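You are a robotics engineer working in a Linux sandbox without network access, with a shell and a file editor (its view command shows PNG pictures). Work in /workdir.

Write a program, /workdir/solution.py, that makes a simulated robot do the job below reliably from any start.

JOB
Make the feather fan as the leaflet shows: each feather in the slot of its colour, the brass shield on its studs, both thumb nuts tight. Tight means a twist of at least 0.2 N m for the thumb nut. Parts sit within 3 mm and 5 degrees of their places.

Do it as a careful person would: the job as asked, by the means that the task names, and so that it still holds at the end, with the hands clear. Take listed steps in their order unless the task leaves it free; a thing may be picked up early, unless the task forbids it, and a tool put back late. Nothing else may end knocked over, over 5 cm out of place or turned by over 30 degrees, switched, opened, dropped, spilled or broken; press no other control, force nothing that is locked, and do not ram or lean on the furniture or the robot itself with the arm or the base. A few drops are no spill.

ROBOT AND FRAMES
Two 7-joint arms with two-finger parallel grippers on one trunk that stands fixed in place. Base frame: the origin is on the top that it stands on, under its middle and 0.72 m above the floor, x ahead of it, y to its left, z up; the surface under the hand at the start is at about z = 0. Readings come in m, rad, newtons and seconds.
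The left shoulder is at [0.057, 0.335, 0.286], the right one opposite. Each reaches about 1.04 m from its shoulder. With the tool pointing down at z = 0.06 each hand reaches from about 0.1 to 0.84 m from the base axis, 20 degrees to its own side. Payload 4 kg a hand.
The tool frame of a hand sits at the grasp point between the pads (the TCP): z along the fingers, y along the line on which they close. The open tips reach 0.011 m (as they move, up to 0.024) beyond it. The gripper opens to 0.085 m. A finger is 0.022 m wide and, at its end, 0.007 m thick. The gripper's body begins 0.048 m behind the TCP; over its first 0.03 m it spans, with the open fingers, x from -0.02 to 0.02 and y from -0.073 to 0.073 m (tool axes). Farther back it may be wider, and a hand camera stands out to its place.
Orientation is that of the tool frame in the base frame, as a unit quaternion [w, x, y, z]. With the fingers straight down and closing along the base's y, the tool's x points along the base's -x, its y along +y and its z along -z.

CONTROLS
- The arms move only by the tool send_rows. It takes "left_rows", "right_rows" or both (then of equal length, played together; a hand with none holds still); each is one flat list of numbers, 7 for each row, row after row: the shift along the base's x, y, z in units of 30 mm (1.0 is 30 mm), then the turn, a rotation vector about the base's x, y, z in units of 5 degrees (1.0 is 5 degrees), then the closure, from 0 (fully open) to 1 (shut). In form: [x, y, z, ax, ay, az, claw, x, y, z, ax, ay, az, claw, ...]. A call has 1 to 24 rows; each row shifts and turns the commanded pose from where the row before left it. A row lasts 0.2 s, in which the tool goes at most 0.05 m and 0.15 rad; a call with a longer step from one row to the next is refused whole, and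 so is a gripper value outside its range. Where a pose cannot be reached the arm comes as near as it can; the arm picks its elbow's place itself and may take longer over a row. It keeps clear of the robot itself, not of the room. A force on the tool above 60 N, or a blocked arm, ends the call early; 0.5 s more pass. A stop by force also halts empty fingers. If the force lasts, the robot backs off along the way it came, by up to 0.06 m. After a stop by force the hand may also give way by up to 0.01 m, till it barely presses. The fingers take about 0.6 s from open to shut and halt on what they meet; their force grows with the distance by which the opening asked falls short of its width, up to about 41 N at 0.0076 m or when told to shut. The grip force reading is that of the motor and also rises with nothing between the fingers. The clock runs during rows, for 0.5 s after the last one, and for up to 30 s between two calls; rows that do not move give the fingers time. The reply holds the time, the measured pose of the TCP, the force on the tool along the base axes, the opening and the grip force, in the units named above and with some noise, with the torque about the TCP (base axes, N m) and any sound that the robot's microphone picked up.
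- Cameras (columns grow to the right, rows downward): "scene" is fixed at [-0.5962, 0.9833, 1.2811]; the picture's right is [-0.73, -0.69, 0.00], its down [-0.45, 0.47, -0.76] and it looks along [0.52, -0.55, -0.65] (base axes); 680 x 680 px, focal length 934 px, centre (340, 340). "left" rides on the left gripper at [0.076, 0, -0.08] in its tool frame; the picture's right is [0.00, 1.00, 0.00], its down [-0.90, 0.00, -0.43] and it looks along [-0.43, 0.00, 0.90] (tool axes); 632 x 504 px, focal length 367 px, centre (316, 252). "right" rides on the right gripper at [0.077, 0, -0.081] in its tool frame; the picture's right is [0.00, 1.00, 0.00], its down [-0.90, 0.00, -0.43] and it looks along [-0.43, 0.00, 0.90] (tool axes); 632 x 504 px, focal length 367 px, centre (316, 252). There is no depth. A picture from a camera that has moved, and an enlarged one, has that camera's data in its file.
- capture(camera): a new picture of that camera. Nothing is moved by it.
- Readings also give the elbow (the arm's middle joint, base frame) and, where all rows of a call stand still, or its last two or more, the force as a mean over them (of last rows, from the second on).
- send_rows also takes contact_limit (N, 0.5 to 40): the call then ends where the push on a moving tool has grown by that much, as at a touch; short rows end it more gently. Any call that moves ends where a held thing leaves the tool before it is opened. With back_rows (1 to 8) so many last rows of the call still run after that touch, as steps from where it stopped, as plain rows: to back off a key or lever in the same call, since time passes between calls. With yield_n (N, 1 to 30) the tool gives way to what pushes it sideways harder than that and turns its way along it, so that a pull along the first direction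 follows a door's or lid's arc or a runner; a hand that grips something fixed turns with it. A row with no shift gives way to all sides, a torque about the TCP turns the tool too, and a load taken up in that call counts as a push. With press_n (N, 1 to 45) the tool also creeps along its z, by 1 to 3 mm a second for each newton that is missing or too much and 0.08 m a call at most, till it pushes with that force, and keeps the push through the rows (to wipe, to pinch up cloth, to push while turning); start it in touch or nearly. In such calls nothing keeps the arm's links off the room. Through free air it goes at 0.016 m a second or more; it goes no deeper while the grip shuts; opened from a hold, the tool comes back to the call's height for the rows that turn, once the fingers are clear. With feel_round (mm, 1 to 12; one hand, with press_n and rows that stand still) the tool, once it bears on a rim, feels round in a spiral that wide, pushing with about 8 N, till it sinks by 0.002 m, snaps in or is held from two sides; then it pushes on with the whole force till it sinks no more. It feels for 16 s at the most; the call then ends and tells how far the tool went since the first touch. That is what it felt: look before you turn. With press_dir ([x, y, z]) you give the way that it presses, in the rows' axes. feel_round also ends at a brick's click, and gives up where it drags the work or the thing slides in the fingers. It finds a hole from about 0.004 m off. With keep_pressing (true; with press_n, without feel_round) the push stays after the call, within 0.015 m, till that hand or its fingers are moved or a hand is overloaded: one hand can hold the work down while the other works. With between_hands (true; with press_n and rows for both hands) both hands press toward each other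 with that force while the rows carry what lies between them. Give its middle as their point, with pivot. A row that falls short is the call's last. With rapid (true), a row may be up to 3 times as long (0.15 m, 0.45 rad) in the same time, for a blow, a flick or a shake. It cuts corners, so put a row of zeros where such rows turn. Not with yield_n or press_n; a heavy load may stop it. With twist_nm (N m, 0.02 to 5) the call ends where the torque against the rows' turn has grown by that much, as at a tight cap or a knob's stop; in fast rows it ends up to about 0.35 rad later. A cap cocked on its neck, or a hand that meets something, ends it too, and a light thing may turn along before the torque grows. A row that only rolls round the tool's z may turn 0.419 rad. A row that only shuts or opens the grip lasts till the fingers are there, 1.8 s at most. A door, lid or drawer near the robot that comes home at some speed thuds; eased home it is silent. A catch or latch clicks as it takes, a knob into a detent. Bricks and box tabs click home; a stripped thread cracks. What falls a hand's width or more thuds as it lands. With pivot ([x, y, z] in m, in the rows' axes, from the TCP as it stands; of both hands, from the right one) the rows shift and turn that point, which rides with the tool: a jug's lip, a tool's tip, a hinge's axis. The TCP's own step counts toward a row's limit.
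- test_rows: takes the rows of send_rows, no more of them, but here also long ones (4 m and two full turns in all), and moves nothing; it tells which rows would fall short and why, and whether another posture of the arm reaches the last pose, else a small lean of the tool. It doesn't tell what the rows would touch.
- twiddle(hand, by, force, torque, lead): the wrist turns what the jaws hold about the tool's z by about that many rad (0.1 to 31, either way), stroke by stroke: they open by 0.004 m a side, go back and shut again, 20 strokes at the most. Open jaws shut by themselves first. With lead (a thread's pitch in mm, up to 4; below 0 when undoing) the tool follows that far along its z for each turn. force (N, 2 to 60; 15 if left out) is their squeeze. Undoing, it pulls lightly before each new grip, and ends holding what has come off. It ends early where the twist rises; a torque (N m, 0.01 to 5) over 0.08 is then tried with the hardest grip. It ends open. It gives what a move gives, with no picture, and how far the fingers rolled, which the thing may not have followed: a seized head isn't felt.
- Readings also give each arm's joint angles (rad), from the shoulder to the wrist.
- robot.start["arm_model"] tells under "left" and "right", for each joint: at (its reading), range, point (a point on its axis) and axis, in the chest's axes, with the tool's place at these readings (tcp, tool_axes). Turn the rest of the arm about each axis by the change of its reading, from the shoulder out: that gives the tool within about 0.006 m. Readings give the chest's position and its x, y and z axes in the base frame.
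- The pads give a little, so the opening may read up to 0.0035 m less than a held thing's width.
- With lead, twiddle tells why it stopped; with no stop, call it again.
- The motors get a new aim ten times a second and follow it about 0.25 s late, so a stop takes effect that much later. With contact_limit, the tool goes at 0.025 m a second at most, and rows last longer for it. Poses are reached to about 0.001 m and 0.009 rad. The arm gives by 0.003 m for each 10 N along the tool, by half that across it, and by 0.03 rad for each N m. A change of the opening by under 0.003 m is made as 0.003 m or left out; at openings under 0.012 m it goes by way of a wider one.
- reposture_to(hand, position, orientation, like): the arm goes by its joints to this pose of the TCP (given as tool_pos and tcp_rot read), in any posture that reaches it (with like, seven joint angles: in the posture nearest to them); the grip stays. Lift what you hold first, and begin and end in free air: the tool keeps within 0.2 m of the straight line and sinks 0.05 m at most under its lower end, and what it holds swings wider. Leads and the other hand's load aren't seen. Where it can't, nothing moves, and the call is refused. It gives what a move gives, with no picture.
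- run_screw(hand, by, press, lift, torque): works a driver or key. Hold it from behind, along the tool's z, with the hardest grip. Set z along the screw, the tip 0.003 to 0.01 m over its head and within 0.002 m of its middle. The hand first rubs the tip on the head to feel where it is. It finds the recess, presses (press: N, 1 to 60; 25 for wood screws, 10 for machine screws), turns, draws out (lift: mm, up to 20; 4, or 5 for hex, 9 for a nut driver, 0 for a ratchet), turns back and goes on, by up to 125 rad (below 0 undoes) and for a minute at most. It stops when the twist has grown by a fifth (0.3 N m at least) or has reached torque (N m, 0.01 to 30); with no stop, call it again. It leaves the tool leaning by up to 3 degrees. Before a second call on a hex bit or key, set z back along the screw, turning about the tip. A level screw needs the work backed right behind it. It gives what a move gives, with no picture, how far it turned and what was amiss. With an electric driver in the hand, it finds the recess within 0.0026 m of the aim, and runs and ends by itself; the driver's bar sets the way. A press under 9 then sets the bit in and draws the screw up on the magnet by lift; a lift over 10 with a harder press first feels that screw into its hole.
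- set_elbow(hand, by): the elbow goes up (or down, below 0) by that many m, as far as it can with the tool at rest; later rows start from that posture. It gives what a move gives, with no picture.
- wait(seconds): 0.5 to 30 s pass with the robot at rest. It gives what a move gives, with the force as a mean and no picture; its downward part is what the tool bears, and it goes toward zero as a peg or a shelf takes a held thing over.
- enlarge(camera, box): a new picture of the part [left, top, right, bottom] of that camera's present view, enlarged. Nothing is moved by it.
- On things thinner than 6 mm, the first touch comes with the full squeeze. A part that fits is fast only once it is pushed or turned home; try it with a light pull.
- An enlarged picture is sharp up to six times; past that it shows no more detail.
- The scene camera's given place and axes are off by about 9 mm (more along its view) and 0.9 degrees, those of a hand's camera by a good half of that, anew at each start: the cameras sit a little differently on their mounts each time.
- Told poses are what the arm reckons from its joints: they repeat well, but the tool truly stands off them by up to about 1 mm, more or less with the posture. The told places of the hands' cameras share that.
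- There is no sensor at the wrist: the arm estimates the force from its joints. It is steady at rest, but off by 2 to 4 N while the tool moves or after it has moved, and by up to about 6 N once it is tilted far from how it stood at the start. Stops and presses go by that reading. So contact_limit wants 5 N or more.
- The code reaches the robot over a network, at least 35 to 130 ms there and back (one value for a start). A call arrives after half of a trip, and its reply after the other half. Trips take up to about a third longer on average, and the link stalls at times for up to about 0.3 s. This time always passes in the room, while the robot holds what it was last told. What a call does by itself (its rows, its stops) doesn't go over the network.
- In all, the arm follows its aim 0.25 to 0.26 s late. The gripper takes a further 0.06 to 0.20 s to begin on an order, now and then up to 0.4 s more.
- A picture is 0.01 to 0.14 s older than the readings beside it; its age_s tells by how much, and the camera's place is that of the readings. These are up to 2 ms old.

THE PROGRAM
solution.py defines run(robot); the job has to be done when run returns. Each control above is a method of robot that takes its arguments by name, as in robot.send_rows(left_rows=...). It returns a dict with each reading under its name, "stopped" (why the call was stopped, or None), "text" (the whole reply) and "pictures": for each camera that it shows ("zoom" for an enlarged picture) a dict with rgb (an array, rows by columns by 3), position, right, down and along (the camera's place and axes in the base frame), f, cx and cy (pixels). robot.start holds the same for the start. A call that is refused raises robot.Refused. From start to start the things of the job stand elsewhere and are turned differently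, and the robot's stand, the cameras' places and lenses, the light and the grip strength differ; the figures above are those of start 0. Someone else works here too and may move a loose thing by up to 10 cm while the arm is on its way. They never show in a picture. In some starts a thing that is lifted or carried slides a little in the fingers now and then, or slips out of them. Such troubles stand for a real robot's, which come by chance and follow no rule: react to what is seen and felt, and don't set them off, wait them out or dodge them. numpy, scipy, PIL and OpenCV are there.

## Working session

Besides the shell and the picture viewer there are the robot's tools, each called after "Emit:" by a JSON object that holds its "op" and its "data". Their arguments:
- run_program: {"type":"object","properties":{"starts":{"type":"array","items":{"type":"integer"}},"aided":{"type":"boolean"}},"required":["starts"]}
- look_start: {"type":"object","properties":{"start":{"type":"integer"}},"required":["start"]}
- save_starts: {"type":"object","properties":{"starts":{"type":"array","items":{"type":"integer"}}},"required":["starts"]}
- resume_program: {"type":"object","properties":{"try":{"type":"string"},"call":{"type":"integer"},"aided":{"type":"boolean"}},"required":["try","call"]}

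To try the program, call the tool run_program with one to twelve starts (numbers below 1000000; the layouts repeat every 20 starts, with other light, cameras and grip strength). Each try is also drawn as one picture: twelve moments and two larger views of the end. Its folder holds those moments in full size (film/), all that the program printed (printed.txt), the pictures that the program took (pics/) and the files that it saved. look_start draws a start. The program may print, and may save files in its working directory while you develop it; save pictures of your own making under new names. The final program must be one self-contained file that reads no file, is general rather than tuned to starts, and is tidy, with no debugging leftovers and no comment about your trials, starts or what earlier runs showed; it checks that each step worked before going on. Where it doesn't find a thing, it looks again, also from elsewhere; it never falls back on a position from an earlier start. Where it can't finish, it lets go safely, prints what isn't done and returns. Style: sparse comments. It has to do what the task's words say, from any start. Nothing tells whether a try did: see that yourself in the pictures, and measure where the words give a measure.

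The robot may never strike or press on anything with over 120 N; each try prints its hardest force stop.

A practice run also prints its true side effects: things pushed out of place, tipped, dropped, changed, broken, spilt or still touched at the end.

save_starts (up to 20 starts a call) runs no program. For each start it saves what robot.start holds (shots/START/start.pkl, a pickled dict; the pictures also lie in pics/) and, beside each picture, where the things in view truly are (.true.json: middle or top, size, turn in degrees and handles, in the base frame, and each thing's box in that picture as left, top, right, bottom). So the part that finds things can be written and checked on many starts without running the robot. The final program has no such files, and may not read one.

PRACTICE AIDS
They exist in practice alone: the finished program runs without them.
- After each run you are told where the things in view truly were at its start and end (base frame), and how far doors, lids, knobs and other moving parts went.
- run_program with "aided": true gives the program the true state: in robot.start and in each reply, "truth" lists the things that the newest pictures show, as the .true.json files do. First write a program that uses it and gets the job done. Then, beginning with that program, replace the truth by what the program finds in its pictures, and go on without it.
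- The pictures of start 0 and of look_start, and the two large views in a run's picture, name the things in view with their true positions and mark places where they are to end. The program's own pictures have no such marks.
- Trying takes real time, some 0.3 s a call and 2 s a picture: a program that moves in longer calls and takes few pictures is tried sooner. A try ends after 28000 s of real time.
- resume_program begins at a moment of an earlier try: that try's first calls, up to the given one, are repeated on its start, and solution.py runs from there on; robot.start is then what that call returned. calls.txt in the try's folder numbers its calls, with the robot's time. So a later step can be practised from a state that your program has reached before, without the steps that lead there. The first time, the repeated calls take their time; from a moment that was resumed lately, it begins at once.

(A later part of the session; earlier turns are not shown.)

```bash
cd /workdir/dev; ls; cat build.sh; wc -l k1.py w1.py v1.py v2.py j0.py j1.py
```

```text
att.py
ba.py
base.py
base2.py
build.sh
c1.py
c10.py
c100.py
c101.py
c102.py
c103.py
c104.py
c105.py
c106.py
c107.py
c108.py
c109.py
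c11.py
c110.py
c111.py
c112.py
c113.py
c114.py
c115.py
c12.py
c13.py
c14.py
c15.py
c16.py
c17.py
c18.py
c19.py
c2.py
c20.py
c21.py
c22.py
c23.py
c24.py
c25.py
c26.py
c27.py
c28.py
c29.py
c3.py
c30.py
c31.py
c32.py
c32b.py
c33.py
c34.py
c35.py
c36.py
c37.py
c38.py
c39.py
c4.py
c40.py
c41.py
c42.py
c43.py
c44.py
c45.py
c46.py
c47.py
c48.py
c49.py
c5.py
c50.py
c51.py
c52.py
c53.py
c54.py
c55.py
c56.py
c57.py
c58.py
c59.py
c6.py
c60.py
c61.py
c62.py
c63.py
c64.py
c65.py
c66.py
c67.py
c68.py
c69.py
c7.py
c70.py
c71.py
c72.py
c73.py
c74.py
c75.py
c76.py
c77.py
c78.py
c79.py
c8.py
c80.py
c81.py
c82.py
c83.py
c84.py
c85.py
c86.py
c87.py
c88.py
c89.py
c9.py
c90.py
c91.py
c92.py
c93.py
c94.py
c95.py
c96.py
c97.py
c98.py
c99.py
cal2.pkl
ctl.py
d0.py
dry.py
dry2.py
e19.py
e20.py
e21.py
e22.py
e24.py
e30.py
e31.py
e39.py
ed.py
fake.py
j0.py
j1.py
k1.py
kin.py
lg.py
log.py
m2.py
meas.py
mm.py
modes.py
mont.py
mounts.pkl
old
post.pkl
probe_head.py
r2.py
r3.py
r4.py
reach.py
rect.py
s1.py
s2.py
sh.py
sm.sh
st.py
start.py
t1.py
t2.py
t3.py
t4.py
t5.py
t6.py
u0.py
v1.py
v2.py
w1.py
x0.py
x1.py
x2.py
x3.py
x4.py
x5.py
#!/bin/sh
# build.sh [extra dev files]: without arguments gives the final program
cd /workdir/dev; cat k1.py w1.py v1.py v2.py j0.py j1.py "$@" > /workdir/solution.py; python -m pyflakes /workdir/solution.py 2>/dev/null; python -c "import ast;ast.parse(open('/workdir/solution.py').read())"; wc -l /workdir/solution.py
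  396 k1.py
  111 w1.py
  252 v1.py
  196 v2.py
   90 j0.py
  757 j1.py
 1802 total
```

```bash
cd /workdir/dev; for f in k1 w1 v1 v2 j0 j1; do diff -u old/src040/$f.py $f.py; done
```

```text
--- old/src040/w1.py	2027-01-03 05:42:49.420821832 +0000
+++ w1.py	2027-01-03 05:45:14.594375788 +0000
@@ -41,7 +41,9 @@
 
 
 def low_grasp(heading, tilt):
-    """For a lying feather: the fingertips reach only just past its axis."""
+    """For a lying feather: the fingertips reach only just past its axis. Past 90 they come from the tang's side."""
+    if tilt > 90:
+        return shift(z=.03) @ turn(X, 180) @ low_grasp(heading, 180 - tilt)
     return feather_grasp(heading, tilt, .005 / np.sin(np.radians(tilt)))
 
 
@@ -55,7 +57,8 @@
 
 GRASP_OPENING, RELEASE_OPENING = .02, .0155
 # where a lying feather can be pinched: how far from the collar's middle, how thick it is there, at which tilts
-PINCHES = ((0, .0117, (30, 38, 45, 60, 90)), (-.01, .0117, (45, 60, 90)), (.009, .0117, (90,)), (-.028, .0062, (60, 90)))
+PINCHES = ((0, .0117, (30, 38, 45, 60, 90, 105, 120, 135, 150)), (-.01, .0117, (45, 60, 90)), (.009, .0117, (90, 120, 135)),
+           (-.028, .0062, (60, 90)))
 PADS = shift(-.008, 0, .019)
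 GRASPS = [(heading, tilt) for headings, tilts in (((-15, 15, 165, 195), (30, 25, 35, 22)),
                                                   ((-105, -75, 75, 105), (35, 30, 42)),
--- old/src040/v2.py	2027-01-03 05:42:49.420850222 +0000
+++ v2.py	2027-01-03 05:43:37.338642755 +0000
@@ -6,6 +6,14 @@
     return [Solid(box(*b)) for b in hand_boxes(opening)[:10] + [-.0007, .0007]]
 
 
+def pad_faces(opening):
+    h, tip = opening / 2, fingertip(opening) - .001
+    rim = np.array([(11, -36.7), (11, -4.5), (10.4, -2.2), (8.8, -.6), (6.5, 0)]) / 1000 + (0, tip)
+    rubber = np.array([(side * x, y, z) for x, z in rim for side in (-1, 1) for y in (h, h + .0013)])
+    edge = box([.011], (h + .0013, h + .0065), rim[[0, 2], 1])
+    return [solid for side in (-1, 1) for solid in (Solid(rubber * [1, side, 1], 'dark'), Solid(edge * [1, side, 1], None, X))]
+
+
 def vane_edge(colour, margin=0.):
     t, half = np.array([(0, 2.5), (.25, 10), (.4, 14), (.55, 16.2), (.67, 16.6), (.8, 15), (.9, 12), (.97, 8), (1, 3)]).T
     return np.array([[0, side * (h / 1000 + margin), z] for side in (-1, 1)
@@ -159,17 +167,30 @@
         return Picture(data, hand, self.mount[hand], self.cast[hand]).hide(fingers(self.rig.opening(hand))[:masks], tool)
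 
     def calibrate(self, hand, sightings, foot):
-        """Fits the camera's mount and the foot's place to pictures of the coloured dots from several sides."""
+        """Fits the camera's mount and the foot's place to pictures of the coloured dots from several sides.
+        From afar a turned camera looks much like a shifted one; the hand's own pads, close by, tell the two apart."""
         moved = lambda v: foot @ nudge([*v[6:8], 0, 0, 0, v[8]])
 
-        def errors(v):
-            for picture, _ in sightings:
+        def errors(v, *pads):
+            off = []
+            for picture, pixels, points in [(*sighting, apply(moved(v), DOT_CENTRES)) for sighting in sightings] + list(pads):
                 picture.pose = picture.told @ nudge(v)
-            off = [(picture.project(apply(moved(v), DOT_CENTRES)) - dots) / picture.f for picture, dots in sightings]
-            return np.r_[250 * np.ravel(off), 30 * v[:3], 20 * v[3:6]]
+                off.extend((picture.project(points) - pixels) / picture.f)
+            return np.r_[250 * np.ravel(off), 30 * v[:3], 100 * v[3:6]]
 
         best = least_squares(errors, np.zeros(9), x_scale=.01)
-        if len(sightings) < 3 or best.fun.std() > .5:
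+        if len(sightings) < 3 or best.fun.std() > .55:
             raise Mishap(f'the {hand} camera has no good views of the foot')
         self.mount[hand] = nudge(best.x)
+        if pads := self.sight_pads(hand):
+            best = least_squares(errors, best.x, x_scale=.01, args=[pads])
+            self.mount[hand] = nudge(best.x)
         return moved(best.x)
+
+    def sight_pads(self, hand):
+        """A picture of the pads, where their corners appear in it, and where these are."""
+        tool, look = self.rig.pose(hand), pad_faces(self.rig.opening(hand))
+        picture, corners = self.take(hand, tool[:3, 3], 1, masks=0), np.vstack([edge.points for edge in look[1::2]])
+        pose, _ = best_of(align([picture], look, tool @ shift(x), (2, 2, 2, .5, .5, .5)) for x in (-.002, 0, .002))
+        pose, seen = align([picture], look, pose, (1, 1, 1, .6, .6, .6))
+        return seen > .44 and (picture, picture.project(apply(pose, corners)), apply(tool, corners))
--- old/src040/j1.py	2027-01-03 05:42:49.420873772 +0000
+++ j1.py	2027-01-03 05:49:39.746774979 +0000
@@ -5,7 +5,7 @@
 WORKPLACE = np.array([[.1, -.55], [.55, .55]])
 OVERVIEWS = [(np.array([.33, y, 0]), .15) for y in (-.27, .27)]
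 PARKING = {hand: shift(.34, .52 * SIDE[hand], .34) @ pointing(-90 * SIDE[hand], 25) for hand in HANDS}
-TRIAL_OFFSETS = .001 * np.array([(0, 0), (1.8, 0), (-1.8, 0), (3.6, 0), (-3.6, 0), (0, 2), (0, -2)])
+TRIAL_OFFSETS = .001 * np.array([(0, 0), (1.8, 0), (-1.8, 0), (3.6, 0), (-3.6, 0), (0, 2), (0, -2), (.9, 0), (-.9, 0), (5.4, 0)])
 
 
 class Job:
@@ -313,14 +313,20 @@
 
     def sight_tang(self, hand, colour, gripped, slides=(.002, .007)):
         """Finds how the feather sits between the fingers; it may have slid and turned since it sat as gripped."""
-        tool, look = self.rig.pose(hand), TANG_FACES + 2 * [COLLAR[colour]]
+        tool, load, look = self.rig.pose(hand), self.rig.load[hand], TANG_FACES + 2 * [COLLAR[colour]]
         picture = self.cameras.take(hand, apply(self.held(hand), -.003 * Z), .075, masks=2)
         fit = lambda pose, spread=(1.2, 1, 1.2, 1.5, 2.5, 1.5): align([picture], look, pose, spread, tool @ PADS)
         slips = [fit(tool @ PADS @ turn(Y, lean) @ inv(PADS) @ gripped @ shift(z=-slide), (2, 1, 2, 2, 4, 2))
                  for lean, slide in product((-7, 0, 7, 14), slides) if lean >= 0 or slide < 0]
         (steady, seen), (slipped, better) = fit(tool @ gripped), fit(best_of(slips)[0])
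-        self.rig.load[hand].pose = inv(tool) @ (slipped if better > seen + .13 else steady)
-        return self.rig.load[hand].pose
+        load.pose = inv(tool) @ (slipped if better > seen + .13 else steady)
+        # A collar that is pinched by two of its twelve corners can roll onto its flats.
+        if abs(heading_and_tilt(inv(gripped))[0] % 30 - 15) > 7.5:
+            rolled, best = best_of(fit(steady @ turn(Z, roll)) for roll in (-15, 15))
+            if best > max(seen + .05, better - .08):
+                load.pose = inv(tool) @ rolled
+                raise Mishap(f'the {colour} feather has rolled in the fingers')
+        return load.pose
 
     def sight_socket(self, hand, colour, socket):
         picture = self.look(hand, socket.pose[:3, 3], .11)
```

```bash
cd /workdir/dev; cat dry2.py; cat fake.py; cat sm.sh; cat c37.py
```

```text
"""smoke test of a dev build: dry2.py MODE"""
import sys
exec(open('/workdir/dev/dry.py').read().split("if __name__")[0])
r,j=make(0); S.MODE=sys.argv[1]; S.LIMIT=3000
S.Job.survey=lambda self:know(self); S.Job.sight_foot=lambda self,*a:(self.foot,.5); S.find_hole=lambda ps,pose:pose
_seize=S.Rig.seize
def sz(self,hand,part,*a): r.want=part.width; return _seize(self,hand,part,*a)
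S.Rig.seize=sz; S.Job.sight_nut=lambda j,h,a:.0 if j.started and len(j.fitted)>1 and sys._getframe(1).f_code.co_name=="tighten" else .006
F2.capture=lambda s,**k:{'truth':[]}
S.run(r); print(open('/tmp/f/log.txt').read()[-600:])
"""Kinematic stand-in for the robot, to dry-run motion code offline."""
import os; os.environ['OMP_NUM_THREADS']='1';os.environ['OPENBLAS_NUM_THREADS']='1'
import sys,pickle,numpy as np
sys.path.insert(0,'/workdir'); import solution as S
class Fake:
    class Refused(Exception): pass
    def __init__(s,n):
        s.start=pickle.load(open(f'/workdir/shots/{n}/start.pkl','rb')); s.A={h:S.Arm(s.start,h) for h in S.HANDS}
        s.q={h:np.array(s.start[h+'_joint angles']) for h in S.HANDS}; s.o={h:.085 for h in S.HANDS}; s.t=0; s.ease=9
    def read(s):
        r=dict(clock=round(s.t,1),stopped=None,text='')
        for h in S.HANDS:
            T=s.A[h].forward(s.q[h])[0][0]; x,y,z,w=S.Rot.from_matrix(T[:3,:3]).as_quat()
            r.update({h+'_tool_pos':T[:3,3],h+'_tcp_rot':[w,x,y,z],h+'_opening':s.o[h],h+'_joint angles':s.q[h].round(2).tolist(),h+'_force':[0,0,0],h+'_ft_torque':[0,0,0],h+'_grasp_force':0,h+'_elbow':[0,0,0]})
            r[h+'_joint angles']=s.q[h].round(3).tolist()
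        return r
    def reposture_to(s,hand,position,orientation,like):
        s.t+=np.abs(like-s.q[hand]).max()/.33+.5; s.q[hand]=np.array(like); return s.read()
    def send_rows(s,**k):
        for h in S.HANDS:
            for r in np.reshape(k.get(h+'_rows',[]),(-1,7)):
                T=s.A[h].forward(s.q[h])[0][0]; T[:3,3]+=r[:3]*.03; T[:3,:3]=S.Rot.from_rotvec(r[3:6]*np.radians(5)).as_matrix()@T[:3,:3]
                s.q[h]=s.A[h].inverse(T,s.q[h])[0][0]; s.o[h]=max(.012,.085*(1-r[6])); s.t+=.2
                if s.A[h].ease(s.q[h])<.6: print('LOW EASE',h,s.q[h].round(2))
        s.t+=.6
        if k.get('feel_round'):
            T=s.A[h].forward(s.q[h])[0][0]; T[2,3]-=.0105; s.q[h]=s.A[h].inverse(T,s.q[h])[0][0]
        return s.read()
    def wait(s,seconds): s.t+=seconds; return s.read()
    def capture(s,**k): return dict(pictures={'x':None})
    enlarge=capture
if __name__=='__main__':
    os.makedirs('/tmp/f',exist_ok=True); os.chdir('/tmp/f'); S.run(Fake(int(sys.argv[1])))
#!/bin/sh
# sm.sh RUN: short story of a run
grep -E "@@|MISHAP|ODD|# (push|set_down|shelve|follow_board)|examined|seized.* 0\.00[4-8]|force" ../runs/$1/log.txt | sed -E 's/  */ /g; s/array//g; s/call.*//; s/true-est//; s/ feather//g; s/, \(.feather board.*//; s/examined \(\(\[([^ ]* *[^ ]* *[^ ]* *[^ ]*) [^]]*\]\),.*\] (yaw.*)/ex \1 \2/; s/FORCED DROP at (\[[^ ]* [^ ]* [^ ]*).*/\1/; s/MISHAP go the (.*) slipped in the (.*) hand/slip \1 \2/' | cut -c1-${2:-110}
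exec(open('/workdir/dev/dry.py').read().split("if __name__")[0])
import pickle,re
P.pose=np.eye(4)
def fresh(nlong=0,nshort=0):
    r,j=make(0); know(j); j.park('left'); j.park('right')
    for s in j.rows[0][:nlong]+j.rows[1][:nshort]:
        h=[h for h in j.holes if h.holds==s.colour][-1]; s.holds,h.holds=h.holds,None
    return r,j
S.Job.follow_foot=lambda s:None; S.find_hole=lambda ps,pose:pose
def rv(v): return nudge(np.r_[np.array(v[:3])/1000,np.radians(v[3:])])
def lost(j,c): h=[h for h in j.holes if h.holds==c][0]; h.holds=None
def flat_after(T):
    yaw=np.degrees(np.arctan2(T[1,2],T[0,2])); return shift(*T[:2,3],.015)@turn(Z,yaw)@turn(Y,92)
which=sys.argv[1]
if which=='lay':
  for colour,hand,g,w in (('green','left',feather_grasp(195,30),.0029),('red','left',feather_grasp(-105,42),.0117),('white','right',low_grasp(15,90),.0117),('green','right',low_grasp(75,60),.0117)):
    r,j=fresh(2) if colour!='white' else fresh(6,2); lost(j,colour); t=time.time()
    j.go(hand,[shift(.3,.05*SIDE[hand],.25)@pointing(0,20)]); r.want=r.o[hand]=w; j.rig.asked[hand]=0; j.rig.state=r.read()
    L=j.rig.load[hand]=Load(FEATHERS[colour],inv(g),w); L.shelved=True
    j.set_down(hand,L); T=j.held(hand); print(colour,hand,'laid',S.vec(T),'axis',T[:3,2]*10,'roll',T[2,1],round(time.time()-t))
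    j.rig.load[hand]=None; j.let_go(); r.want=.0117; t=time.time()
    j.pick_up(colour,flat_after(T)); print('   missing',j.missing(),round(time.time()-t))
if which=='drag':
    r,j=fresh(6,1); lost(j,'blue'); t=time.time(); T=rv([354.2,374.1,16.5,-77.7,30.3,27.5]); r.want=.0117
    print(j.pick_up('blue',T),j.last_place,j.missing(),round(time.time()-t))
    T[:2,3]+=j.last_place[:2]-apply(T,.0145*Z)[:2]; print(j.pick_up('blue',T),j.last_place,j.missing(),round(time.time()-t))
    r,j=fresh(0); lost(j,'red'); t=time.time(); T=rv([341.7,336.1,15.4,64.1,66.5,-87.2])
    j.recover=lambda c:j.pick_up(c,T if not j.hand or 1 else T)
    print(j.persist(j.fill,j.rows[0]),j.missing(),[s.holds for s in j.rows[0]],round(time.time()-t))
if which=='brass':
    for v in ([256.3,-36.8,31.8,16.5,-.2,-4.9],[262.9,7.4,44.5,18,1.5,-11.9],[221.4,22.2,19.2,.5,-28,0],[215,-280,17,0,0,12],[205,-300,17,0,0,-10]):
        r,j=fresh(6,5); j.loose['shield']=[rv(v)]; r.want=.018; t=time.time(); S.DEV['job']=j
        for k in range(3):
            try: j.fit_shield(); print(v,'ok',k,round(time.time()-t)); break
            except Mishap as e:
                print('  ',e)
                if not j.hand or not j.rig.load[j.hand]: break
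                h=j.hand; L=j.rig.load[h]; j.set_down(h,L); T=j.held(h); j.rig.load[h]=None; j.let_go(); j.loose['shield']=[T]; print('   laid',S.vec(T))
    for v in ([267,51,47],[260,224,22],[230,60,22],[300,-50,22],[295,110,47],[330,340,22]):
        r,j=fresh(6,5); j.loose['shield']=[]; j.fitted.append((SHIELD,SHIELD_SEAT)); j.loose['thumb nut']=[rv(v+[0,0,0])]; r.want=.0254; j.sight_nut=lambda *a:0.; t=time.time()
        try: j.start_nut(1); print(v,'ok',round(time.time()-t))
        except Mishap as e: print(v,e)

if which=='map':
    for nl,ns in ((2,0),(6,2)):
        r,j=fresh(nl,ns); world=j.world(); part=FEATHERS['white' if ns else 'green']
        for yaw in range(90,271,30):
            o=[]
            for x in (.25,.29,.33,.37):
                o.append(' '.join(''.join(h[0] if all(j.grade(h,approach(shift(x,y,BOARD)@turn(Z,yaw)@T),.018,world)>.6 for T in part.retakes) else '.' for h in HANDS) for y in (-.16,-.13,-.1,-.07,.25,.3,.35)))
            print(nl,ns,yaw,' | '.join(o))
```

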